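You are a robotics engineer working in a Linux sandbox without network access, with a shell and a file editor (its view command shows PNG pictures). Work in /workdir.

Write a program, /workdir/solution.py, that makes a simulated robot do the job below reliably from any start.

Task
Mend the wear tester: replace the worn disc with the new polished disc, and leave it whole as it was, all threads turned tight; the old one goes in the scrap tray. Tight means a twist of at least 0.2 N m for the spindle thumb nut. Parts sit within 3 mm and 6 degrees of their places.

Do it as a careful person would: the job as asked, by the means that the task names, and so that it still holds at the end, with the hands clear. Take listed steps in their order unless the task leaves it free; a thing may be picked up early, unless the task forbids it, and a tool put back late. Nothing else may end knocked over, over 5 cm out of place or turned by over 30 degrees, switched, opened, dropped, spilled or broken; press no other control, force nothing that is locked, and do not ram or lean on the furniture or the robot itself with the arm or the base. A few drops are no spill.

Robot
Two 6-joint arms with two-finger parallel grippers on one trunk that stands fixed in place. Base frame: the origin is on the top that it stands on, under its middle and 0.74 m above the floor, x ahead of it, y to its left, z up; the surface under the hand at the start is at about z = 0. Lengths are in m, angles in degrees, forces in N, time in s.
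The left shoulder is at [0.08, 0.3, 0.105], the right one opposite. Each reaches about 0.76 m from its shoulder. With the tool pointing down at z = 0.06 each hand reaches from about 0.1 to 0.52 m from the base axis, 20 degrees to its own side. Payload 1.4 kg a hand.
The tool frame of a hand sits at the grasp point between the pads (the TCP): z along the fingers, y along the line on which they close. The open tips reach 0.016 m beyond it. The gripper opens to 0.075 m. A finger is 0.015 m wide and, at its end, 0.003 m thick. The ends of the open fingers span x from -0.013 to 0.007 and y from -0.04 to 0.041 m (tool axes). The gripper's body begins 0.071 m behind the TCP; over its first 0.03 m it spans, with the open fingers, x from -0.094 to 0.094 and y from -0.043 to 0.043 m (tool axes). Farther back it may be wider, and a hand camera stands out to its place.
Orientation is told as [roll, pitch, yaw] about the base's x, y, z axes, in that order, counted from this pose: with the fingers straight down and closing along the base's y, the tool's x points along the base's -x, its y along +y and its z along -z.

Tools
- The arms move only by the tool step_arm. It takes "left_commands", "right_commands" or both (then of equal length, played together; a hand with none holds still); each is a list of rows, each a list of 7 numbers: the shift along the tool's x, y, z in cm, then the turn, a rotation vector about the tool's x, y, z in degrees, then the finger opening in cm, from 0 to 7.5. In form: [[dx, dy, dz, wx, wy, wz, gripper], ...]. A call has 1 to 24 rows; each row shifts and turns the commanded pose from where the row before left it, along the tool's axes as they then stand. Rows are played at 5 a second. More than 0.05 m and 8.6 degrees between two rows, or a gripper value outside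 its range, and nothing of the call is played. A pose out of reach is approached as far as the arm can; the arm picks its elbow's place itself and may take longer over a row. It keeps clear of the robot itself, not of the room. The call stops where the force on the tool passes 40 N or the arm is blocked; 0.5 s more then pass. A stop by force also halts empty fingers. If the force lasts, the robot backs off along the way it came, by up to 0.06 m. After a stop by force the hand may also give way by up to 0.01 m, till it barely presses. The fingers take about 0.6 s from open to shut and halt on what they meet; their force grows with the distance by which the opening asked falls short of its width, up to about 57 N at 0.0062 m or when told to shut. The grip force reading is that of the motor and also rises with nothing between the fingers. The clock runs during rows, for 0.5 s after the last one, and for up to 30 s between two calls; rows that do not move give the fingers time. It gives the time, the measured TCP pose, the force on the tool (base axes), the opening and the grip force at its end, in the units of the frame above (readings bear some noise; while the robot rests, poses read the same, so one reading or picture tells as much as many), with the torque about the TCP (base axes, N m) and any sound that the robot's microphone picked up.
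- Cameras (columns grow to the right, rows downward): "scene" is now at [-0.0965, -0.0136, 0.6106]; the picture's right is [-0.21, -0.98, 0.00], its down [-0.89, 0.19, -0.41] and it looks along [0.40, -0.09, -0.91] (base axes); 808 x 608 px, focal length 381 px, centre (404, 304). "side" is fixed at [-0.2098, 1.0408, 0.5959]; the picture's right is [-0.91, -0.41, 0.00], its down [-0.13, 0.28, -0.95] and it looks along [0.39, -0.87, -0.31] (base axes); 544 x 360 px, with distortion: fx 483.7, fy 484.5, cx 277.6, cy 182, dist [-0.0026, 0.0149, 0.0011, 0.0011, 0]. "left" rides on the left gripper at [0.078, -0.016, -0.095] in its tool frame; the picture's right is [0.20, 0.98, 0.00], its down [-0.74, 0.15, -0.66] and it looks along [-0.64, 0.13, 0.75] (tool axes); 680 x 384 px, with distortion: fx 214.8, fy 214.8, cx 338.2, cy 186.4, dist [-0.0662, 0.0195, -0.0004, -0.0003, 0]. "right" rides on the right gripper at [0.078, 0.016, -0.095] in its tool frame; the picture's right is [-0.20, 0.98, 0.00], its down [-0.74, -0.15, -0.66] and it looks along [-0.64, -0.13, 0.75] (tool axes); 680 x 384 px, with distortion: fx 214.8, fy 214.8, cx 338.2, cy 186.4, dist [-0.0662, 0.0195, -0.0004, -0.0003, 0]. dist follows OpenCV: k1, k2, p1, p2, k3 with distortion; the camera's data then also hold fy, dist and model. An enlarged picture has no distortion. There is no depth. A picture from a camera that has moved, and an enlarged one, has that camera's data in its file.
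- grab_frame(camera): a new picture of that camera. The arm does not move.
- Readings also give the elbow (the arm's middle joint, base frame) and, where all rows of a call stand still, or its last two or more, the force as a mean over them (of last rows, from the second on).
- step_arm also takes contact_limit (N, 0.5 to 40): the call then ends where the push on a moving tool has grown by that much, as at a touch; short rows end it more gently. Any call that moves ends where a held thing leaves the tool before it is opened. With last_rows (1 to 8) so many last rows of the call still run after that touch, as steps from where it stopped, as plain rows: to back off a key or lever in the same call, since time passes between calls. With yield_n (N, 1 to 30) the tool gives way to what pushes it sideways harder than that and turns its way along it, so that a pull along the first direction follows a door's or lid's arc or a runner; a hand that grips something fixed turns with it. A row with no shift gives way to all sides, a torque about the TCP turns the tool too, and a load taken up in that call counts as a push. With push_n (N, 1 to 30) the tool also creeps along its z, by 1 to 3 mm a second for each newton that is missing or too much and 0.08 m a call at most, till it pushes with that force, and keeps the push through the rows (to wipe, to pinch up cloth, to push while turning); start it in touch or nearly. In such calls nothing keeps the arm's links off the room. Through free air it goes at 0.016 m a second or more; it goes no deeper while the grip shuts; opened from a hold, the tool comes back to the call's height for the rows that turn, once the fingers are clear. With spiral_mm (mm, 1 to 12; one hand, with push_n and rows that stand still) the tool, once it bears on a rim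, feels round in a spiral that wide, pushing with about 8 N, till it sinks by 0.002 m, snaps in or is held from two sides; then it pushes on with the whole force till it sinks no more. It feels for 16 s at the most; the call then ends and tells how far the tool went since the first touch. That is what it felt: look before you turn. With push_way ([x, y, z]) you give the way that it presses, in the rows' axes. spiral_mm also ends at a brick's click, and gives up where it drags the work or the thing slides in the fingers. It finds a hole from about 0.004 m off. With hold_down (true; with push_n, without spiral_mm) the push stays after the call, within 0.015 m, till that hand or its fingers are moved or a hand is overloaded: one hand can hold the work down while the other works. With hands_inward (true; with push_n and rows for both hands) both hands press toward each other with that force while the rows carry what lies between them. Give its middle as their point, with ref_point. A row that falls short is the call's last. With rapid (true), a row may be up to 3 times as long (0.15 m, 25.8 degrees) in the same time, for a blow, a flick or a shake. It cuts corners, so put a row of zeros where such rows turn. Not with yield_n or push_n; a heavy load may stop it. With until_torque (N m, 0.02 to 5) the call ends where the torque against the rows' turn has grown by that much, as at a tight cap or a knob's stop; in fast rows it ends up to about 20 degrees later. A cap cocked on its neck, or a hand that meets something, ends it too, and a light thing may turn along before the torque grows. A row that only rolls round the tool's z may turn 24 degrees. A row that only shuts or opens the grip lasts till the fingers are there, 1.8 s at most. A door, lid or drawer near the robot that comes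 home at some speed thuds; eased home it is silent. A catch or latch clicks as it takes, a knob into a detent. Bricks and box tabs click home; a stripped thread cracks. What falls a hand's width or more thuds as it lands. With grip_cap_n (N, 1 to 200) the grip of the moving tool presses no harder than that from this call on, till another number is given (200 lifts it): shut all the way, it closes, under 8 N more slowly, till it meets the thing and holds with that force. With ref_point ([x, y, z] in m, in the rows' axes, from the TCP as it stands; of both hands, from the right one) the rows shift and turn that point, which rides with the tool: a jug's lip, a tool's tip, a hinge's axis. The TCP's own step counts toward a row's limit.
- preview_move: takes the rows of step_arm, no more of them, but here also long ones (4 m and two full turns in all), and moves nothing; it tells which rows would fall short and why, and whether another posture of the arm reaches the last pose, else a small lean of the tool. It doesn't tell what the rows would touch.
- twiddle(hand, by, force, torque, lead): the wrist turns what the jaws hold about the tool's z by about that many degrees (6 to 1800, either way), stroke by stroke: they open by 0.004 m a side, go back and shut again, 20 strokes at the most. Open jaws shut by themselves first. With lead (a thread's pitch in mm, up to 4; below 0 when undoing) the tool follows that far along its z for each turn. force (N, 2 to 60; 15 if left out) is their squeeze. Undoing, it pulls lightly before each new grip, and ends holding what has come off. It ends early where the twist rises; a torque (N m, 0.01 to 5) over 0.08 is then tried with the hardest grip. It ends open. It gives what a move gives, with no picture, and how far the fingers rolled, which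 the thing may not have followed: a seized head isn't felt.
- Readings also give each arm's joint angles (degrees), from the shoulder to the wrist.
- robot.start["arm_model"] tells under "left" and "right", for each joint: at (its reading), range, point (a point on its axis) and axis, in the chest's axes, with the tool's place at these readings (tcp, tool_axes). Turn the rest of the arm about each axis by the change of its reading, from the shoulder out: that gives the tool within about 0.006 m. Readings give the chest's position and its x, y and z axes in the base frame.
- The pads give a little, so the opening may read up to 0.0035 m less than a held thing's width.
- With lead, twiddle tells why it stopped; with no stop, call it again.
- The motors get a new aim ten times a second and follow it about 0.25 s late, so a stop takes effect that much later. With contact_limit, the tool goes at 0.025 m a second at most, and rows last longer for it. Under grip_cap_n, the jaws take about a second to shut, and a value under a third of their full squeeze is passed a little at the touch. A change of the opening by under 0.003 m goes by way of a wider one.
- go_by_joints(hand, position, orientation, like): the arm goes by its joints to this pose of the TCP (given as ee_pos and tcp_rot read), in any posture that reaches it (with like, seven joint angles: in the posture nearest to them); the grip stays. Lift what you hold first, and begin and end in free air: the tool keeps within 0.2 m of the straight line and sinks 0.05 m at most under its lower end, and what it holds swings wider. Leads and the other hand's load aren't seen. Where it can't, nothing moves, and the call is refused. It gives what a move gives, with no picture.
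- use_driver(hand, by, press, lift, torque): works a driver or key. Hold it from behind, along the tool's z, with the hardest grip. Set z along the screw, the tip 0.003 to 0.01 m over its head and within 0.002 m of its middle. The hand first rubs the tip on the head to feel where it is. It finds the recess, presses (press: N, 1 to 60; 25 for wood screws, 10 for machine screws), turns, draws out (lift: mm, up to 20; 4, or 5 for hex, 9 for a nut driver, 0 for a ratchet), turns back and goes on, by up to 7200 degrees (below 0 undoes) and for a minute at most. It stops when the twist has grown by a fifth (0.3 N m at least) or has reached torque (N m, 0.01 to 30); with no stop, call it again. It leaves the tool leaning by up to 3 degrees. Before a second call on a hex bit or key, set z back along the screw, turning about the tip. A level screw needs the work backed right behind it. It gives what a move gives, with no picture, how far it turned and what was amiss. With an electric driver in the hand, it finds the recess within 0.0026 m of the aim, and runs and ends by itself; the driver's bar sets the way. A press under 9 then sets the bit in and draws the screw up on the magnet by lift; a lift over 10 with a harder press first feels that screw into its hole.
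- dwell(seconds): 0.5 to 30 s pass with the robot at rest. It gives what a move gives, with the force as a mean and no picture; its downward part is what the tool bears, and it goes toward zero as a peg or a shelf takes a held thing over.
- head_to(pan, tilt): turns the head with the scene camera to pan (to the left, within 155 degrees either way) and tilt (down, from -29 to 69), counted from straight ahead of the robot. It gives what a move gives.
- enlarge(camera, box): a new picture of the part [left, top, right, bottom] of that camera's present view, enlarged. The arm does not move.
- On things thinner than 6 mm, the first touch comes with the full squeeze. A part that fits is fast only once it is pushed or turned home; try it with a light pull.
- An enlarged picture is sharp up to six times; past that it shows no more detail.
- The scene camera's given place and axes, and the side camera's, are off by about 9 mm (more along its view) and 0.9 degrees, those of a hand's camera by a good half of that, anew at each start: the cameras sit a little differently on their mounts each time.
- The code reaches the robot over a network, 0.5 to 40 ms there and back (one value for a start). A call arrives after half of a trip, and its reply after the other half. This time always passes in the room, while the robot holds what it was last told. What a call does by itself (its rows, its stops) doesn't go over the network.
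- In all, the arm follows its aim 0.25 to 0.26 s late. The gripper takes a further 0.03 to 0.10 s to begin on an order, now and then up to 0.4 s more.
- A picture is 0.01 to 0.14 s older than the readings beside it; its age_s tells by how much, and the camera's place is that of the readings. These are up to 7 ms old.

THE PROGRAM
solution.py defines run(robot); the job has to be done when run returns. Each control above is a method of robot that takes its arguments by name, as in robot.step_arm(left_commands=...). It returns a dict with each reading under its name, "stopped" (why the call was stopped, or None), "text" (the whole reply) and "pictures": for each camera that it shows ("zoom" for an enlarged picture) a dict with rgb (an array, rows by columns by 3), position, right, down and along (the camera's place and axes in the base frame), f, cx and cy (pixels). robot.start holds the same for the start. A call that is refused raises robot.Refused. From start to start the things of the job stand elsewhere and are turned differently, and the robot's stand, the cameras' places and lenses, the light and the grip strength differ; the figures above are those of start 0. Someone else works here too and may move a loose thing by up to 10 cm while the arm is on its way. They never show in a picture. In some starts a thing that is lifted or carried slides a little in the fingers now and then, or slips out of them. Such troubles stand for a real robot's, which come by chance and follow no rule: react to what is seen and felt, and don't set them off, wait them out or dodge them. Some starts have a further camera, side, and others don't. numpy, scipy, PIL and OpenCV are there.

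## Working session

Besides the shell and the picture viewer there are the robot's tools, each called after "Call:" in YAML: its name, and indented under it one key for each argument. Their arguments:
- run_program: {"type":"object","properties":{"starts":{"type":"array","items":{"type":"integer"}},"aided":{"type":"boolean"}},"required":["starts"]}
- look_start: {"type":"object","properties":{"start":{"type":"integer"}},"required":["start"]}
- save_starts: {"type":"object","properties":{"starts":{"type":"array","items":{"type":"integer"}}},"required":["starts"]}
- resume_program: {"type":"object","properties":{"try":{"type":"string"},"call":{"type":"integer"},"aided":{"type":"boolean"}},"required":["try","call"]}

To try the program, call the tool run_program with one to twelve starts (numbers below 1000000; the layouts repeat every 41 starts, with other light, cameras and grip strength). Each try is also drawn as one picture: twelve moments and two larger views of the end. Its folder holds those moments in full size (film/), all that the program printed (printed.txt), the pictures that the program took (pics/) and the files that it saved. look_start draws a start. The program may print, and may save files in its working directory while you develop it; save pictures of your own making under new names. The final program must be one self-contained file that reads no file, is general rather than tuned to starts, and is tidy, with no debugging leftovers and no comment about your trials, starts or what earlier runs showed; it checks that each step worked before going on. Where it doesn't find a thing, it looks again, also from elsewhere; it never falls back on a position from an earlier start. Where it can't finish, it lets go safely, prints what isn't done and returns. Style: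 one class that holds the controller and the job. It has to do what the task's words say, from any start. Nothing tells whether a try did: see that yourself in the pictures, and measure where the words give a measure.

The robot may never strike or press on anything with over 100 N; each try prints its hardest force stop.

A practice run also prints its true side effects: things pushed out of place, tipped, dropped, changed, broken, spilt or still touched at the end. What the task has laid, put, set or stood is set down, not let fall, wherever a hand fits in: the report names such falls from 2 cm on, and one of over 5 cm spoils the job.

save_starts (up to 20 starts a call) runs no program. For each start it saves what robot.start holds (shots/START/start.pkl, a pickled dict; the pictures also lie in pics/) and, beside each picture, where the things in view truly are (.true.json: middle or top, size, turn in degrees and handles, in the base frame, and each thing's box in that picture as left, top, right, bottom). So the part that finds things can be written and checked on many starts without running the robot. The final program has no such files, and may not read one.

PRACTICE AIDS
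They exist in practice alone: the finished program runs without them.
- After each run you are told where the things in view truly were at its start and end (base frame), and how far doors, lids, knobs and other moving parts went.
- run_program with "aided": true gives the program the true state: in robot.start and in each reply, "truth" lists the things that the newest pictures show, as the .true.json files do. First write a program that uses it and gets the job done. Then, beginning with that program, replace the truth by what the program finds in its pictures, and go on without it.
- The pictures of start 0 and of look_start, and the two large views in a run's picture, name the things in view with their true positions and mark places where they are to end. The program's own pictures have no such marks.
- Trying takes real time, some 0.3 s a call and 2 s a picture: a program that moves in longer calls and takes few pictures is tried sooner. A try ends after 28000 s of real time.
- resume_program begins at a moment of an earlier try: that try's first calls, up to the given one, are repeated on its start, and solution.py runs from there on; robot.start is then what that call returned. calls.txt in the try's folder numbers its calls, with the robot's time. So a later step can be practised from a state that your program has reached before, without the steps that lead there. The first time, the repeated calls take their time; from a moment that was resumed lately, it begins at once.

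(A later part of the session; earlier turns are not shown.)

```bash
cd /workdir/dev; sed -n 471,950p p7_job.py
```

```text
    # ------------------------------------------------------------ planning

    def room(self, hand, T):
        return posture(hand.arm, self.as_read(hand, T)).room

    def reachable(self, hand, T, room=3.5):
        """T, leaning outward as far as it takes to be within reach."""
        q = polar(hand.arm, T)
        choices = (from_polar(hand.arm, q - (0, 0, 0, lean, 0, 0)) for lean in np.arange(0, 45, 1.5))
        return next((choice for choice in choices if self.room(hand, choice) > room), T)

    def clearance(self, hand, T, cloud, bodies):
        """The room that the forearm and a cloud on the tool have to known things and the robot, and to strays."""
        points, own = carry(T, cloud), self.links(hand, self.as_read(hand, T))
        other = self.left if hand is self.right else self.right
        others = [(a, b, radius + 0.025) for a, b, radius in self.links(other, other.read)] + [POLE]
        forearm = np.linspace(*own[2][:2], 6) + hand.offset
        gaps = [distance_to_segment(points, a, b).min() - radius for a, b, radius in own[:2] + others]
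        gaps += [distance_to_segment(forearm, a, b).min() - radius - own[2][2] for a, b, radius in others]
        distances = distance_to_bodies(np.vstack([forearm, points]), bodies)
        gaps += [distances[:6].min() - own[2][2], distances[6:].min(), points[:, 2].min()]
        return min(gaps), cell_values(self.stray, points).min()

    def obstacles(self, hand, but=None):
        bodies = [(THINGS[name].solids, self.where(name)) for name in self.places
                  if but not in (name, self.places[name][0]) and self.root(name) in THINGS]
        return bodies + [self.gripper(other) for other in self.hands if other is not hand]

    def best_stance(self, hand, name, place, grip, spins, rise):
        """The best of the turns about a part's axis for the tool to work there and rise: (merit, tool pose)."""
        cloud = hand_cloud(min(THINGS[name].width + 2 * FINGER_ROOM, WIDE_OPEN))
        cloud, bodies = cloud[cloud[:, 2] < -12 * MM], self.obstacles(hand, name)
        best = (-np.inf, None)
        for spin in spins:
            T = place @ turn(z=spin) @ grip
            room = min(self.room(hand, T), self.room(hand, raised(T, rise)))
            merit = 0.3 * min(room, 12) - (polar(hand.arm, T)[5] / 80) ** 2
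            if merit + 5 > best[0]:
                known, stray = self.clearance(hand, T, cloud, bodies)
                merit += 0.2 * min(known, 20 * MM) / MM + min(stray, 0.02) / 0.02 - 20 * (room < 1 or known < 3 * MM)
                best = max(best, (merit, T), key=lambda stance: stance[0])
        return best

    def spins(self, name, support):
        """The turns about its axis that a part may have on a support."""
        return np.arange(0, 360, THINGS[name].symmetry if THINGS[name].symmetry and support == 'tester' else 10)

    def plan_grasp(self, name, target, hands):
        """The hand, and the tool's pose on a part, that suit both where it lies and where it is to go."""
        part, support, plans = THINGS[name], self.places[name][0], []
        tips = part.tips if support in THINGS else max(part.tips, 0.8 * MM)
        place = upright(self.where(name), self.where(name)[2, 3])
        for hand in hands:
            for rank, lean in enumerate(part.leans):
                for flip in (0, 180) if name == 'bridge' else (0,):
                    grip = grip_on(part, lean, tips)
                    if name == 'bridge':  # the pin has to rise between the gripper's body and its camera
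                        grip = shift(BUSH) @ turn(z=flip) @ shift(0.02 + 0.09 * np.tan(lean * DEG)) @ grip
                    merit, T = self.best_stance(hand, name, place, grip, np.arange(0, 360, part.symmetry or 10),
                                                engagement(name, support) + 0.008)
                    if target != 'table':
                        merit = min(merit, self.stance_on(hand, name, target, grip)[0])
                    plans.append(NS(merit=merit - 0.15 * rank + 2 * (hand is hands[0]), hand=hand, width=part.width,
                                    grasp=inv(self.where(name)) @ T, way=UP, opening=part.width + 2 * FINGER_ROOM))
        return max(plans, key=lambda plan: plan.merit)

    def plan_rescue(self, name):
        """A grasp on a round part that lies awkwardly; best one by which it can be stood upright."""
        part, T = THINGS[name], self.where(name)
        own = carry(T, surface_points(part.solids, 8 * MM))
        best = NS(merit=-np.inf)
        for hand in self.hands:
            bodies = self.obstacles(hand, name)
            for tool, width in grips_around(part, T):
                way = -tool[:3, 2]
                path = [shift(*way * back) @ tool for back in (0.0, 0.02, 0.04, 0.06)]
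                room = min(self.room(hand, pose) for pose in path)
                tilt = resting_grip(part, inv(tool) @ T)[1]
                merit = (0.3 * min(room, 10) - 2 * (hand is self.left) - abs(wrap(tilt, 90)) / 10 - 5 * round(tilt / 90)
                         - (polar(hand.arm, tool)[5] / 100) ** 2 + way[2])
                if room < 1 or merit + 7 < best.merit:
                    continue
                opening = min(width + 2 * FINGER_ROOM, WIDE_OPEN)
                gaps = [self.clearance(hand, raised(pose, 4 * MM), hand_cloud(opening), bodies) for pose in path]
                known, stray = np.min(gaps, 0)
                scrape = min(distance_to_bodies(own + way * back, bodies).min() for back in (0.01, 0.02, 0.04))
                merit += min(known, 4 * MM) / MM + min(scrape, 0) / MM + 3 * min(stray, 0.02) / 0.02 - 10 * (known < MM)
                if merit > best.merit:
                    best = NS(merit=merit, hand=hand, grasp=inv(T) @ tool, width=width, way=way, opening=opening)
        if best.merit < -25:
            raise RuntimeError(f'the {name} is out of reach')
        return best

    def stance_on(self, hand, name, target, grip):
        return self.best_stance(hand, name, self.where(target) @ seat(name, target), grip, self.spins(name, target),
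                                engagement(name, target) + 0.008)

    def parking(self, hand, name, grip, steep):
        """A tool pose that sets the held part down on bare table, clear of everything, handy for the right arm."""
        part, base = THINGS[name], self.right.arm.base
        under = distance_to_bodies((GRID + 0.003 * UP).reshape(-1, 3), self.standing()).reshape(self.table.shape)
        free = distance_transform_edt((self.table > 0) & (under > 0.005)) * CELL
        spine = np.outer(np.linspace(-1, 1, 7), (part.outline[1] - part.outline[3], 0, 0))
        heading = yaw_of(grip @ FINGERS_DOWN)
        spots = []
        for bearing in np.arange(-110, 111, 5):
            for radius in np.arange(0.19, 0.39, 0.015):
                for roll in (0, -30, 30, -60, 60) if part.symmetry == 360 else (0,):
                    place = shift(*base) @ turn(z=bearing) @ shift(radius) @ turn(z=roll - heading)
                    margin = cell_values(free, carry(place, spine)).min() - part.outline[3]
                    far = np.linalg.norm(place[:2, 3] - self.where('tester')[:2, 3])
                    if margin > 0.012 and np.linalg.norm(place[:3, 3] - hand.arm.base) < 0.5:
                        merit = min(margin, 0.055) / 0.012 - far / 0.25 - abs(radius - 0.27) / 0.15 - abs(roll) / 150
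                        spots.append((merit, place))
        spins = [0] if part.symmetry else range(0, 360, 30) if steep or hand is self.left else (0, -30, 30)
        stances = [(merit + stance[0], stance[1]) for merit, place in sorted(spots, key=lambda spot: -spot[0])[:40]
                   for stance in [self.best_stance(hand, name, place, grip, spins, 0.03)]]
        if not stances:
            raise RuntimeError(f'there is no free place for the {name}')
        return max(stances, key=lambda stance: stance[0])[1]

    def travel(self, hand, goal):
        """Goes to a pose in free air by the lowest and shortest way that is clear."""
        cloud = hand_cloud(round(max(hand.gap, hand.opening), 2))
        if hand.holds:
            cloud = np.vstack([cloud] + [carry(inv(self.pose(hand)) @ T, surface_points(solids, 0.012))
                                         for solids, T in self.bodies(hand.name)])
        bodies = self.obstacles(hand)
        start, end = polar(hand.arm, self.pose(hand)), polar(hand.arm, goal)
        best = (-np.inf, None)
        for inward in (0.0, 0.05, 0.1, 0.16):
            for lift in (0.0, 0.03, 0.06, 0.1, 0.15):
                height = min(max(start[2], end[2]) + lift, max(start[2], end[2], 0.25))
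                radius = max(max(start[1], end[1]) - inward, 0.18)
                corners = [start, np.r_[start[:2], height, start[3:]], np.r_[start[0], min(start[1], radius), height, start[3:]],
                           np.r_[end[0], min(end[1], radius), height, end[3:]], np.r_[end[:2], height, end[3:]], end]
                cost = lift / 0.1 + inward / 0.1
                if 12 - cost < best[0]:
                    continue
                path = [self.reachable(hand, from_polar(hand.arm, a + (b - a) * k / n)) for a, b in zip(corners, corners[1:])
                        for n in [int(np.ceil(np.linalg.norm((b - a) / (6, 0.025, 0.025, 6, 6, 6))))] for k in range(1, n + 1)]
                gaps = np.array([self.clearance(hand, T, cloud, bodies) for T in path or [goal]])
                ends = np.minimum(gaps[0], gaps[-1])
                known, stray = np.minimum(gaps.min(0) - np.minimum(ends, (0.025, 0.015)), 0)
                merit = 12 + known / (2 * MM) + stray / 0.015 - cost
                best = max(best, (merit, path or [goal]), key=lambda way: way[0])
        hand.trim = hand.trim * 0
        self.move(hand, best[1], 0.03)

    # ------------------------------------------------------------ handling parts

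    def hover(self, hand, goal):
        self.expect_error(hand, goal)
        self.travel(hand, self.reachable(hand, goal))

    def hover_over(self, hand, name, goal):
        """Brings the tool to a pose over a thing and makes sure that the thing is there."""
        self.hover(hand, goal)
        if not self.look_at(hand, name, 0.028):
            self.lose(self.root(name))

    def approach(self, name, plan):
        """Brings the open fingers to just short of a part."""
        hand = plan.hand

        def goal(back):
            return shift(*plan.way * back) @ self.where(name) @ plan.grasp

        tips = carry(goal(0), FINGERTIP)
        above = ((corners_of([(THINGS[name].solids, self.where(name))]) - tips) @ plan.way).max()
        top = above + self.extent(name)[1] - THINGS[name].height
        threaded = (name, self.places[name][0]) == ('nut', 'tester')
        hand.opening = NUT_OPENING if threaded else min(plan.opening, WIDE_OPEN)
        self.hover_over(hand, name, goal(top + 0.025))
        self.descend(hand, self.reachable(hand, goal(min(above + 0.006, 0.022))), tries=1)

    def pick(self, name, plan):
        hand, support = plan.hand, self.places[name][0]
        threaded = (name, support) == ('nut', 'tester')
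        self.approach(name, plan)
        free = not threaded or self.nut_rise >= THREAD
        if free:
            self.look_at(hand, name)
            self.descend(hand, self.where(name) @ plan.grasp, 1.2 * MM)
            self.grip(hand, name, plan.width)
            held = centred(inv(self.pose(hand)) @ self.where(name), THINGS[name], plan.width)
        if threaded and not (free and self.comes_up(hand, self.nut_level())):
            self.unscrew(hand, self.where(name) @ plan.grasp)
            held = inv(plan.grasp)
        self.assign(name, hand.name, held)
        hand.holds = name
        clear = shift(*plan.way * max(engagement(name, support) + 0.008, 0.03 * (plan.way[2] < 1))) @ self.pose(hand)
        self.move(hand, [clear, self.reachable(hand, shift(*plan.way * (0.018 + self.extent(name)[0])) @ clear)], 6 * MM)
        self.look_at_load(hand)

    def touch_down(self, hand, goal):
        """Lowers the load toward the goal until it no longer follows, then eases off; gives its height over the goal."""
        high = self.pose(hand)[2, 3] - goal[2, 3]
        for _ in range(8):
            before, aim = high, max(high - PRESS, min(high, 0) - PRESS / 2)
            self.move(hand, [raised(goal, aim)], 4 * MM)
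            high = self.pose(hand)[2, 3] - goal[2, 3]
            if before - high < 2 * MM or (high < 2.5 * MM and high - aim > 5 * MM):
                break
        self.move(hand, [raised(goal, high - 2 * MM)], rest=0)
        return high

    def release(self, hand, name, support, local):
        hand.holds = None
        self.assign(name, support, local)
        self.set_fingers(hand, hand.width + 2 * FINGER_ROOM)
        top = corners_of([(THINGS[name].solids, self.where(name))])[:, 2].max() + self.extent(name)[1] - THINGS[name].height
        rise = top + 0.02 - carry(self.pose(hand), FINGERTIP)[2]
        self.move(hand, [self.reachable(hand, raised(self.pose(hand), rise * k / 3)) for k in (1, 2, 3)], 0.012)

    def set_down(self, hand):
        name, part = hand.holds, THINGS[hand.holds]
        self.survey()
        grip, tilt = resting_grip(part, self.places[name][1])
        self.misses = 0
        goal = self.parking(hand, name, grip, tilt_of(grip) < 152)
        drop = self.extent(name)[0]
        self.hover(hand, raised(goal, drop + 0.04))
        self.descend(hand, raised(goal, drop + 0.012), tries=1)
        sunk = min(lowest(finger_solids(hand.gap), goal), 0)
        high = self.touch_down(hand, raised(goal, -sunk))
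        if high > 0.02:
            raise RuntimeError(f'the {name} met something on its way down')
        self.learn_pose(hand, raised(self.pose(hand), -high))
        T = self.where(name)
        T = tipped(T, middle(part, T), -wrap(tilt_of(T), 90))
        self.release(hand, name, 'table', settled(part, raised(T, -lowest(part.solids, T))))
        if not (self.examine(name) if tilt else self.look_at(hand, name, 0.012)):
            self.lose(name)

    def put_on(self, hand, target):
        name = hand.holds
        depth = engagement(name, target)
        T = self.stance_on(hand, name, target, inv(self.places[name][1]))[1]
        local = inv(self.where(target)) @ T @ self.places[name][1]
        aside = carry(turn(z=137 * self.misses), [1.2 * MM * (self.misses > 1), 0, 0])

        def goal(height=0.0):
            return self.where(target) @ shift(*aside + height * UP) @ local @ inv(self.places[name][1])

        hover = depth + 0.028 + self.extent(name)[0] / 2
        if target == 'pin' and not self.pin_known:
            self.hover_over(hand, target, goal(hover) @ shift(-0.025))
            self.look_at_pin(hand)
        self.hover_over(hand, target, goal(hover))
        self.look_at_load(hand)
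        self.descend(hand, self.reachable(hand, goal(depth + 0.012)), tries=1)
        self.misses += 1
        if name == 'nut':
            self.screw(hand, goal(THREAD))
        else:
            self.look_at(hand, target)
            self.descend(hand, goal(depth + 0.003), height_counts=False)
            self.pin_known = False
            if self.touch_down(hand, goal()) > (10 if target == 'tray' else 3) * MM:
                raise RuntimeError(f'the {name} did not go home')
        self.misses = 0
        self.release(hand, name, target, local)
        self.check_seat(hand, name)

    # ------------------------------------------------------------ the thumb nut

    def rehearse(self, hand, T, way):
        """Rolls the tool from the pose T about the spindle, from end to end of the wrist's range, in the way
        that loosens (1) or tightens (-1). Gives this stroke with the aims that keep the tool on its course."""
        def rolled(spin):
            axis = self.where('tester')
            return self.reachable(hand, axis @ turn(z=spin - polar(hand.arm, T)[5]) @ inv(axis) @ T, 5.5)

        free = [spin for spin in range(-120, 121, 5) if self.room(hand, rolled(spin)) > 5.5]
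        if len(free) < 10:
            raise RuntimeError('the nut is out of reach')
        spins, aims = np.linspace(min(free), max(free), 5)[::way], []
        for spin in spins:
            hand.trim = difference(hand.aim, hand.read)
            self.move(hand, [rolled(0)] * (not aims) + [rolled(spin)], 0.06, rapid=True)
            self.look_at(hand, 'tester')
            aims.append(nudged(hand.aim, difference(rolled(spin), self.pose(hand))))
        return NS(first=rolled(spins[0]), angle=spins[-1] - spins[0], aims=aims)

    def roll(self, hand, aims):
        if not self.follow(hand, aims, 0.06, rapid=True):
            raise RuntimeError(f'the {hand.name} wrist was stopped')

    def roll_back(self, hand, stroke, height):
        """Returns to the stroke's beginning and brings the whole stroke over the spindle at this height."""
        self.roll(hand, stroke.aims[-2::-1])
        if not self.look_at(hand, 'tester'):
            self.lose('tester')
        miss = difference(at(stroke.first, (*stroke.first[:2, 3], height)), self.pose(hand))
        stroke.aims = [nudged(aim, miss) for aim in stroke.aims]
        self.follow(hand, stroke.aims[:1], rest=0)

    def nut_level(self):
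        """The tool's height when it grips the nut."""
        return self.where('nut')[2, 3] + THINGS['nut'].tips + FINGERTIP[2]

    def nut_turned(self, angle):
        self.nut_rise = np.clip(self.nut_rise + PITCH * angle / 360, 0, THREAD)
        self.places['nut'] = ('tester', raised(seat('nut', 'tester'), self.nut_rise))
        self.tight = False

    def take_nut(self, hand, stroke):
        self.set_fingers(hand, NUT_OPENING)
        self.roll_back(hand, stroke, self.nut_level())
        self.grip(hand, 'nut', THINGS['nut'].width)

    def comes_up(self, hand, level):
        """Tries the nut with a light pull; if it comes up from this level, it stays up."""
        aim, before = hand.aim, hand.read[2, 3]
        self.follow(hand, [raised(aim, 13 * MM)], 5 * MM)
        if hand.read[2, 3] - before > 3 * MM:
            self.look_at(hand, 'tester')
            if self.pose(hand)[2, 3] - level > 3 * MM:
                return True
        self.follow(hand, [aim], rest=0)
        return False

    def unscrew(self, hand, T):
        """Turns the nut off, stroke by stroke, and ends holding it."""
        self.set_fingers(hand, NUT_OPENING)
        stroke = self.rehearse(hand, T, 1)
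        for _ in range(int(1.7 * THREAD / PITCH * 360 / stroke.angle)):
            self.take_nut(hand, stroke)
            self.roll(hand, stroke.aims[1:])
            self.nut_turned(stroke.angle)
            if self.nut_rise > THREAD - 2 * PITCH and self.comes_up(hand, self.nut_level()):
                self.nut_rise = THREAD
                return
        raise RuntimeError('the nut does not come off')

    def screw(self, hand, T):
        """Starts the held nut on the thread, which it meets with the tool at T, runs it down and tightens it."""
        stroke = self.rehearse(hand, raised(T, 9 * MM), -1)
        self.roll_back(hand, stroke, stroke.first[2, 3])
        self.descend(hand, raised(stroke.first, -6 * MM))
        self.move(hand, [raised(stroke.first, -18 * MM)], 3 * MM)
        self.follow(hand, [raised(aim, -16 * MM) for aim in stroke.aims[1:]], 0.03)
        stroke.aims = [raised(aim, -10 * MM) for aim in stroke.aims]
        self.follow(hand, stroke.aims[-1:], rest=0)
        if self.comes_up(hand, T[2, 3]):
            raise RuntimeError('the nut did not catch the thread')
        hand.holds = None
        self.nut_turned(stroke.angle)
        self.tighten(hand, stroke)

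    def tighten(self, hand, stroke):
        """Runs the nut down; near its seat in short steps, until the twist is great enough."""
        for _ in range(int(1.7 * THREAD / PITCH * 360 / -stroke.angle)):
            self.take_nut(hand, stroke)
            self.nut_turned(stroke.angle)
            if self.nut_rise > PITCH / 3:
                self.roll(hand, stroke.aims[1:])
                continue
            for A, B in zip(stroke.aims, stroke.aims[1:]):
                for share in (0.25, 0.5, 0.75, 1.0):
                    self.roll(hand, [blend(A, B, share)])
                    if hand.twist > TIGHT:
                        self.nut_rise, self.tight = 0.0, True
                        return
        raise RuntimeError('the nut does not get tight')

    def retighten(self, plan):
        self.approach('nut', plan)
        self.tighten(plan.hand, self.rehearse(plan.hand, self.where('nut') @ plan.grasp, -1))
        self.release(plan.hand, 'nut', 'tester', seat('nut', 'tester'))
        self.check_seat(plan.hand, 'nut')

    # ------------------------------------------------------------ the whole job

    def is_at(self, name, target):
        support, local = self.places[name]
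        if support != target or target == 'table':
            return support == target and not self.astray(name)
        return self.tight if name == 'nut' else (local - seat(name, target))[2, 3] < 3 * MM

    def transfer(self, name, target):
        """Brings a part from wherever it is now to the target; one that lies awkwardly is first stood on the table."""
        for _ in range(6):
            if self.is_at(name, target):
                return
            hand = next((hand for hand in self.hands if hand.holds == name), None)
            if hand is None:
                plan = self.plan_grasp(name, target, [self.left, self.right] if target == 'tray' else [self.right])
                if self.astray(name) or (plan.merit < -5 and self.places[name][0] == 'table' and name != 'bridge'):
                    plan = self.plan_rescue(name)
                hand = plan.hand
                self.make_way(hand)
                if name == 'nut' and self.places[name][0] == target and self.nut_rise < THREAD:
                    self.retighten(plan)
                    continue
                self.pick(name, plan)
            if target != 'table' and self.can_fit(hand, target):
                self.put_on(hand, target)
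            else:
                self.set_down(hand)
        raise RuntimeError(f'the {name} cannot be taken in the right way')

    def can_fit(self, hand, target):
        """Whether the held part sits in the fingers so that it can go on the target."""
        name, held = hand.holds, self.places[hand.holds][1]
        if -held[2, 2] < np.cos((6 if name == 'nut' else MOST_LEAN) * DEG) or (hand is self.left and target != 'tray'):
            return False
        return self.misses % 5 < 4 and self.stance_on(hand, name, target, inv(held))[0] > -5

    def make_way(self, hand):
        """Takes the other arm out of this one's way, and makes this one ready."""
        if hand is self.left and polar(self.right.arm, self.right.read)[0] > -30:
            self.look_out(self.right, -40)
        if hand is self.right and np.linalg.norm(self.left.read[:3, 3] - self.left.home[:3, 3]) > 0.05:
            self.hover(self.left, self.left.home)
        self.introduce(hand)

    def back_off(self):
        """After a setback: lifts the hand from among the things, and looks for what is lost."""
        hand = self.active
        if not hand.holds:
            self.set_fingers(hand, max(hand.gap + 2 * FINGER_ROOM, NUT_OPENING))
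        lifted = [raised(self.pose(hand), rise) for rise in (0.015, 0.03, 0.045)]
        self.drive(hand, [self.reachable(hand, T) for T in lifted if T[2, 3] < 0.22])
        self.find_lost()

    def find_lost(self):
        for name in THINGS:
            if self.places[name][0] == 'lost':
                self.find(name)

    def persist(self, action, *arguments):
        for attempt in range(8):
            try:
                if attempt:
                    self.back_off()
                return action(*arguments)
            except (RuntimeError, self.robot.Refused) as setback:
                print('Setback:', setback)
        raise RuntimeError('too many setbacks')

    def prepare(self):
        self.first_pictures = [self.survey()]
        self.find_lost()
        self.introduce(self.right)
        self.first_pictures.append(self.survey())

    def withdraw(self):
        """Sets down whatever is held and takes the hands clear."""
        for hand in self.hands:
            if hand.holds:
                self.set_down(hand)
        self.make_way(self.right)
        self.look_out(self.right, -20)

    def run(self, steps=STEPS):
        remaining = list(steps)
        try:
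            if not self.first_pictures:
                self.persist(self.prepare)
            while remaining:
                self.persist(self.transfer, *remaining[0])
                remaining.pop(0)
        except RuntimeError:
            print('Not done:', '; '.join(f'{name} to {target}' for name, target in remaining))
        try:
            self.persist(self.withdraw)
        except RuntimeError:
            print('The hands could not be taken clear.')


def run(robot):
    WearTesterRepair(robot).run()
```

```bash
cd /workdir/dev; cat hook.py tplan.py lg.sh sf.py; ls ../runs | tail -20; ls ../shots | wc -l; nproc; free -g
```

```text
# ================================================================ DEV HOOK (not in the final program)
import pickle as _pk, time as _tm, traceback as _tb, sys as _sys


class _Spy:
    def __init__(s, r): s._r = r; s.n = 0; s.start = r.start; s.Refused = r.Refused; s.truth = {t['name']: t for t in r.start.get('truth', [])}; s.last = r.start; s.t = 0
    def __getattr__(s, k):
        f = getattr(s._r, k)
        def g(**kw):
            rep = f(**kw); s.n += 1
            for t in rep.get('truth', []): s.truth[t['name']] = t
            if 'time_s' in rep: s.t = rep['time_s']
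            if 'right_ee_pos' in rep: s.last = rep
            ex = {a: b for a, b in rep.items() if not a.startswith(('left_', 'right_', 'chest', 'head', 'time', 'text', 'truth', 'pictures', 'stopped', 'right joints', 'left joints'))}
            if k in ('step_arm', 'twiddle', 'dwell') and (rep.get('stopped') or ex or k != 'step_arm'):
                h = kw.get('hand') or ('left' if 'left_commands' in kw else 'right')
                _log(f"  #{s.n} {k} {({a: b for a, b in kw.items() if 'commands' not in a})} STOP {rep.get('stopped')} {ex} F{rep[h + '_force']} M{rep[h + '_ft_torque']} gap {rep[h + '_finger_gap']}")
            return rep
        return g


_lines = []
_TN = {'tester': 'wear tester base', 'worn disc': 'worn disc', 'new disc': 'polished disc', 'washer': 'clamp washer', 'nut': 'spindle thumb nut', 'bridge': 'pin bridge', 'pin': 'wear pin', 'weight': 'pin weight', 'tray': 'scrap tray', 'stand': 'disc stand'}
def _log(t): _lines.append(t)
def _v(d): return '[%s|%s]' % (' '.join('%.1f' % x for x in np.asarray(d[:3]) * 1e3), ' '.join('%.1f' % x for x in np.asarray(d[3:]) / DEG))


class Dev(WearTesterRepair):
    fits = []
    def names(s, bodies):
        out = []
        for solids, T in bodies:
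            n = [k for k, t in THINGS.items() if t.solids is solids]
            out.append((n[0] if n else 'TABLE' if solids is TABLE[0] else [h.gap for h in s.hands if solids[0] is finger_solids(h.gap)[0]][0], T))
        return out
    def picture(s, camera, box=None):
        p = super().picture(camera, box); s.picno = (s.robot.n, camera if box is None else 'zoom', camera); return p
    def fit(s, view, bodies, others, pivot, sigma, search, spacing=2.5 * MM):
        f = super().fit(view, bodies, others, pivot, sigma, search, spacing); who = _sys._getframe(1).f_code.co_name
        b = s.names(bodies)
        s.fits.append(dict(pic=s.picno, who=who, pose=view.pose, bodies=b, others=s.names(others), pivot=pivot, sigma=sigma, search=search, spacing=spacing, motion=f.motion, share=f.share, count=f.count, reads={h.name: h.read for h in s.hands}, truth=dict(s.robot.truth)))
        _log(f'  #{s.picno[0]} fit{len(s.fits) - 1} {who} {[n for n, _ in b if isinstance(n, str)][-2:]} d{_v(f.d)} share {f.share:.2f} n {f.count} merit {f.merit:.2f}')
        return f
    def descend(s, hand, goal, *a, **k):
        n = s.robot.n; m = super().descend(hand, goal, *a, **k)
        _log(f"  #{s.robot.n} descend z {goal[2, 3] * 1e3:.1f} calls {s.robot.n - n} miss{_v(m)} trim{_v(hand.trim)} F{s.robot.last[hand.name + '_force']}"); return m
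    def touch_down(s, hand, goal, *a):
        h = super().touch_down(hand, goal, *a); _log(f'  #{s.robot.n} touch high {h * 1e3:.1f} off{_v(difference(s.pose(hand), goal))}'); return h
    def set_fingers(s, hand, o):
        super().set_fingers(hand, o); _log(f"  #{s.robot.n} fingers {o * 1e3:.0f} gap {hand.gap * 1e3:.1f} force {s.robot.last[hand.name + '_grasp_force']} F{s.robot.last[hand.name + '_force']}")
    def travel(s, hand, goal):
        t = _tm.process_time(); super().travel(hand, goal); _log(f'  #{s.robot.n} travel {hand.name} {np.round(polar(hand.arm, goal) * (1, 1e3, 1e3, 1, 1, 1)).astype(int)} cpu {_tm.process_time() - t:.1f}')
    def look_at(s, hand, name, rough=False):
        r = super().look_at(hand, name, rough); tr = s.robot.truth
        if hand.holds and not rough and s.root(name) == 'tester' and _TN[hand.holds] in tr:
            B = s.where('tester'); b = tr[_TN['tester']]; TB = shift(*b['centre']) @ turn(z=b['yaw']) @ shift(-.010, .00515, -.0545)
            t = carry(inv(TB), tr[_TN[hand.holds]]['centre']); m = carry(inv(B) @ s.where(hand.holds), [0, 0, THINGS[hand.holds].height / 2])
            _log(f"    load est-true {np.round((m - t) * 1e3, 1)} tilt {tilt_of(s.where(hand.holds)):.1f}/{tr[_TN[hand.holds]]['tilt']}".replace('    ', '  ~'))
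        return r
    def plan_grasp(s, *a):
        p = super().plan_grasp(*a); _log(f'  plan merit {p[0]:.1f} {p[1].name} {np.round(polar(p[1].arm, s.where(a[0]) @ p[2]) * (1, 1e3, 1e3, 1, 1, 1)).astype(int)}'); return p
    def back_off(s):
        _log(f'!! back off #{s.robot.n}')
        try: super().back_off()
        except RuntimeError as e: _log(f'!! #{s.robot.n} {e}'); raise
    def find(s, name):
        try: super().find(name)
        finally:
            t = s.robot.truth.get(_TN[name], {}); _log(f"  #{s.robot.n} found {name} {s.places.get(name, '-')[0]} {np.round(s.where(name)[:3, 3], 3) if name in s.places else ''} truth {t.get('centre')} tilt {t.get('tilt')}")
    def roll(s, hand, aims):
        super().roll(hand, aims)
        if len(aims) == 1: _log(f'  #{s.robot.n} twist {hand.twist}')
    def roll_back(s, hand, stroke, height):
        a = stroke.aims[0]; super().roll_back(hand, stroke, height); _log(f'  #{s.robot.n} back miss{_v(difference(stroke.aims[0], a))}')
    def comes_up(s, hand, level):
        z = hand.read[2, 3]; r = super().comes_up(hand, level); _log(f'  #{s.robot.n} pull {r} {(hand.read[2, 3] - z) * 1e3:.1f}'); return r
    def transfer(s, name, target):
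        _log(f'== {name} -> {target} #{s.robot.n} t={s.robot.t}')
        _pk.dump(({k: v for k, v in vars(s).items() if k != 'robot'}, STEPS.index((name, target))), open(f'state_{s.robot.n}.pkl', 'wb'))
        if (name, target) == STOP_AT: raise SystemExit
        try: return super().transfer(name, target)
        except RuntimeError as e: _log(f'!! #{s.robot.n} {e}'); raise


RESUME, STOP_AT = None, None


def run(robot):
    spy = _Spy(robot); k = 0
    if RESUME:
        job = Dev.__new__(Dev); st, k = _pk.load(open(RESUME, 'rb')); vars(job).update(st); job.robot = spy; job.note(robot.start); spy.n = int(RESUME.split('_')[-1][:-4])
    else: job = Dev(spy)
    Dev.fits = []; del _lines[:]
    try: job.run(STEPS[k:])
    except SystemExit: pass
    except Exception: _log(_tb.format_exc()[-900:]); print(_tb.format_exc().splitlines()[-1])
    open('log.txt', 'w').write('\n'.join(_lines) + '\n'); _pk.dump(job.fits, open('fits.pkl', 'wb'))
    print('calls', spy.n, 't', spy.t, 'cpu %.0f' % _tm.process_time())
# offline planning check on the saved starts
import sys,pickle,time
from prog import *
from geo import S,truth
def pv(h,T): return str(np.round(polar(h.arm,T)*(1,1e3,1e3,1,1,1)).astype(int)[[0,1,3,5]]).replace('  ',' ')
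for s in ([int(a) for a in sys.argv[1:]] or S):
    d=pickle.load(open(f'/workdir/shots/{s}/start.pkl','rb')); T=truth(s); t0=time.time()
    j=WearTesterRepair(NS(start=d)); j.picture=lambda c,b=None:d['pictures'][c]
    for n,tn in(('tester','worn disc'),('tray','scrap tray'),('stand','disc stand')): j.places[n]=('table',shift(*T[tn]['centre'][:2])@turn(z=T[tn]['yaw']))
    j.survey(); out=f'{s}:'
    for n,t in STEPS:
        j.right.read=from_polar(j.right.arm,[-20,.2,.21,-20,0,0])
        m,h,G=j.plan_grasp(n,t,j.hands if n=='worn disc' else [j.right]); grip=G; G=j.where(n)@G; out+=f' {n[:3]}{h.name[0] if n=="worn disc" else ""} {m:.1f}'+(pv(h,G) if m<6.5 else '')
        if t=='table':
            j.places[n]=(h.name,inv(grip)); P=j.parking(h,n,grip); j.assign(n,'table',P@inv(grip)); out+='P%d,%d'%tuple(polar(h.arm,P)[:2]*(1,1e3))
        else: j.assign(n,t,seat(n,t))
    print(out,'%.0fs'%(time.time()-t0),flush=True)
#!/bin/bash
# lg.sh run [from-regex]
d=/workdir/runs/$1
sed -E "s/STOP stopped in row ([0-9]+) \((right|left) hand\): the force on the tool changed by as much as was asked; the commanded pose now lies on the row's line, as far along as the tool got \{\}/TOUCH row \1/; s/, 'TABLE'//; s/ merit 0\.[0-9]+//; s/step_arm \{'contact_limit'/{lim/" $d/log.txt | awk -v p="${2:-.}" '$0~p{f=1} f' | grep -v '^    \|^  File' | cut -c1-${W:-420}
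# show fits: sf.py run fitno... [-c cols] [-s scale]
import os,sys,pickle,json,glob
sys.path.insert(0,'/workdir/dev')
from prog import *
from PIL import Image
def loadpic(f):
    d=json.load(open(f[:-4]+'.json')); d['rgb']=np.array(Image.open(f).convert('RGB')); return d
def rundir(r): return f'/workdir/runs/{r}'
def fits(r): return pickle.load(open(rundir(r)+'/fits.pkl','rb'))
def bod(L,who=''): return [((TABLE[0] if n=='TABLE' else THINGS[n].solids) if isinstance(n,str) else finger_solids(n)+GRIPPER_BODY+(BACKDROP if who=='calibrate' else []),T) for n,T in L]
def picfile(r,call):
    calls=[int(l.split()[0]) for l in open(rundir(r)+'/calls.txt') if 'grab_frame' in l or 'enlarge' in l]
    files=sorted((f for f in glob.glob(rundir(r)+'/pics/*.png') if int(os.path.basename(f).split('_')[0])>0),key=lambda f:int(os.path.basename(f).split('_')[0]))
    return files[calls[len(calls)-len(files):].index(call)]
def viewof(r,f): return make_view(loadpic(picfile(r,f['pic'][0])),f['pose'])
def overlay(view,bodies,others=[],k=1,spacing=1.5*MM):
    im=cv2.resize(view.rgb.astype('uint8'),None,fx=k,fy=k,interpolation=cv2.INTER_CUBIC)
    e=visible_edges(view,bodies,others,spacing)
    if len(e.pixels):
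      o,s=match_edges(view,e,4)
      for p,oo,ss in zip(e.pixels,o,s):
        u=((p+.5)*k-.5).round().astype(int)
        cv2.circle(im,tuple(map(int,u)),1,(0,255,0) if ss>0 and abs(oo)<1.5 else (255,0,255),-1)
    return im
def save(ims,cols=2,f='/workdir/dev/m.png',scale=1):
    ims=[cv2.resize(i,None,fx=384/608,fy=384/608,interpolation=cv2.INTER_AREA) if i.shape[0]==608 else i for i in ims]
    h=max(i.shape[0] for i in ims);w=max(i.shape[1] for i in ims)
    W=np.zeros((h*((len(ims)+cols-1)//cols),w*cols,3),'uint8')
    for k,i in enumerate(ims): W[k//cols*h:k//cols*h+i.shape[0],k%cols*w:k%cols*w+i.shape[1]]=i
    if scale!=1: W=cv2.resize(W,None,fx=scale,fy=scale,interpolation=cv2.INTER_AREA)
    Image.fromarray(W).save(f)
def show(r,k,dots=True):
    f=fits(r)[k]; v=viewof(r,f)
    im=overlay(v,[(s,f['motion']@T) for s,T in bod(f['bodies'],f['who'])],bod(f['others']),spacing=max(f['spacing'],2*MM)) if dots else v.rgb.astype('uint8')
    cv2.putText(im,f'{r} fit{k} {f["who"]}',(4,16),0,.55,(255,255,0),2); return im
if __name__=='__main__':
    if os.path.exists('/workdir/dev/m.png'): os.remove('/workdir/dev/m.png')
    a=sys.argv[1:]; cols,scale=3,.72
    if '-c' in a: i=a.index('-c'); cols=int(a[i+1]); del a[i:i+2]
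    if '-s' in a: i=a.index('-s'); scale=float(a[i+1]); del a[i:i+2]
    save([show(a[0],abs(int(k)),not k.startswith('-')) for k in a[1:]],cols,scale=scale)
016_start9
017_start9
018_start9
019_start9
020_start1
020_start10
020_start23
020_start6
021_start1
021_start11
021_start12
021_start13
021_start15
021_start2
021_start23
021_start39
021_start4
021_start5
021_start6
021_start7
39
2
               total        used        free      shared  buff/cache   available
Mem:               3           0           3           0           0           3
Swap:              0           0           0
```

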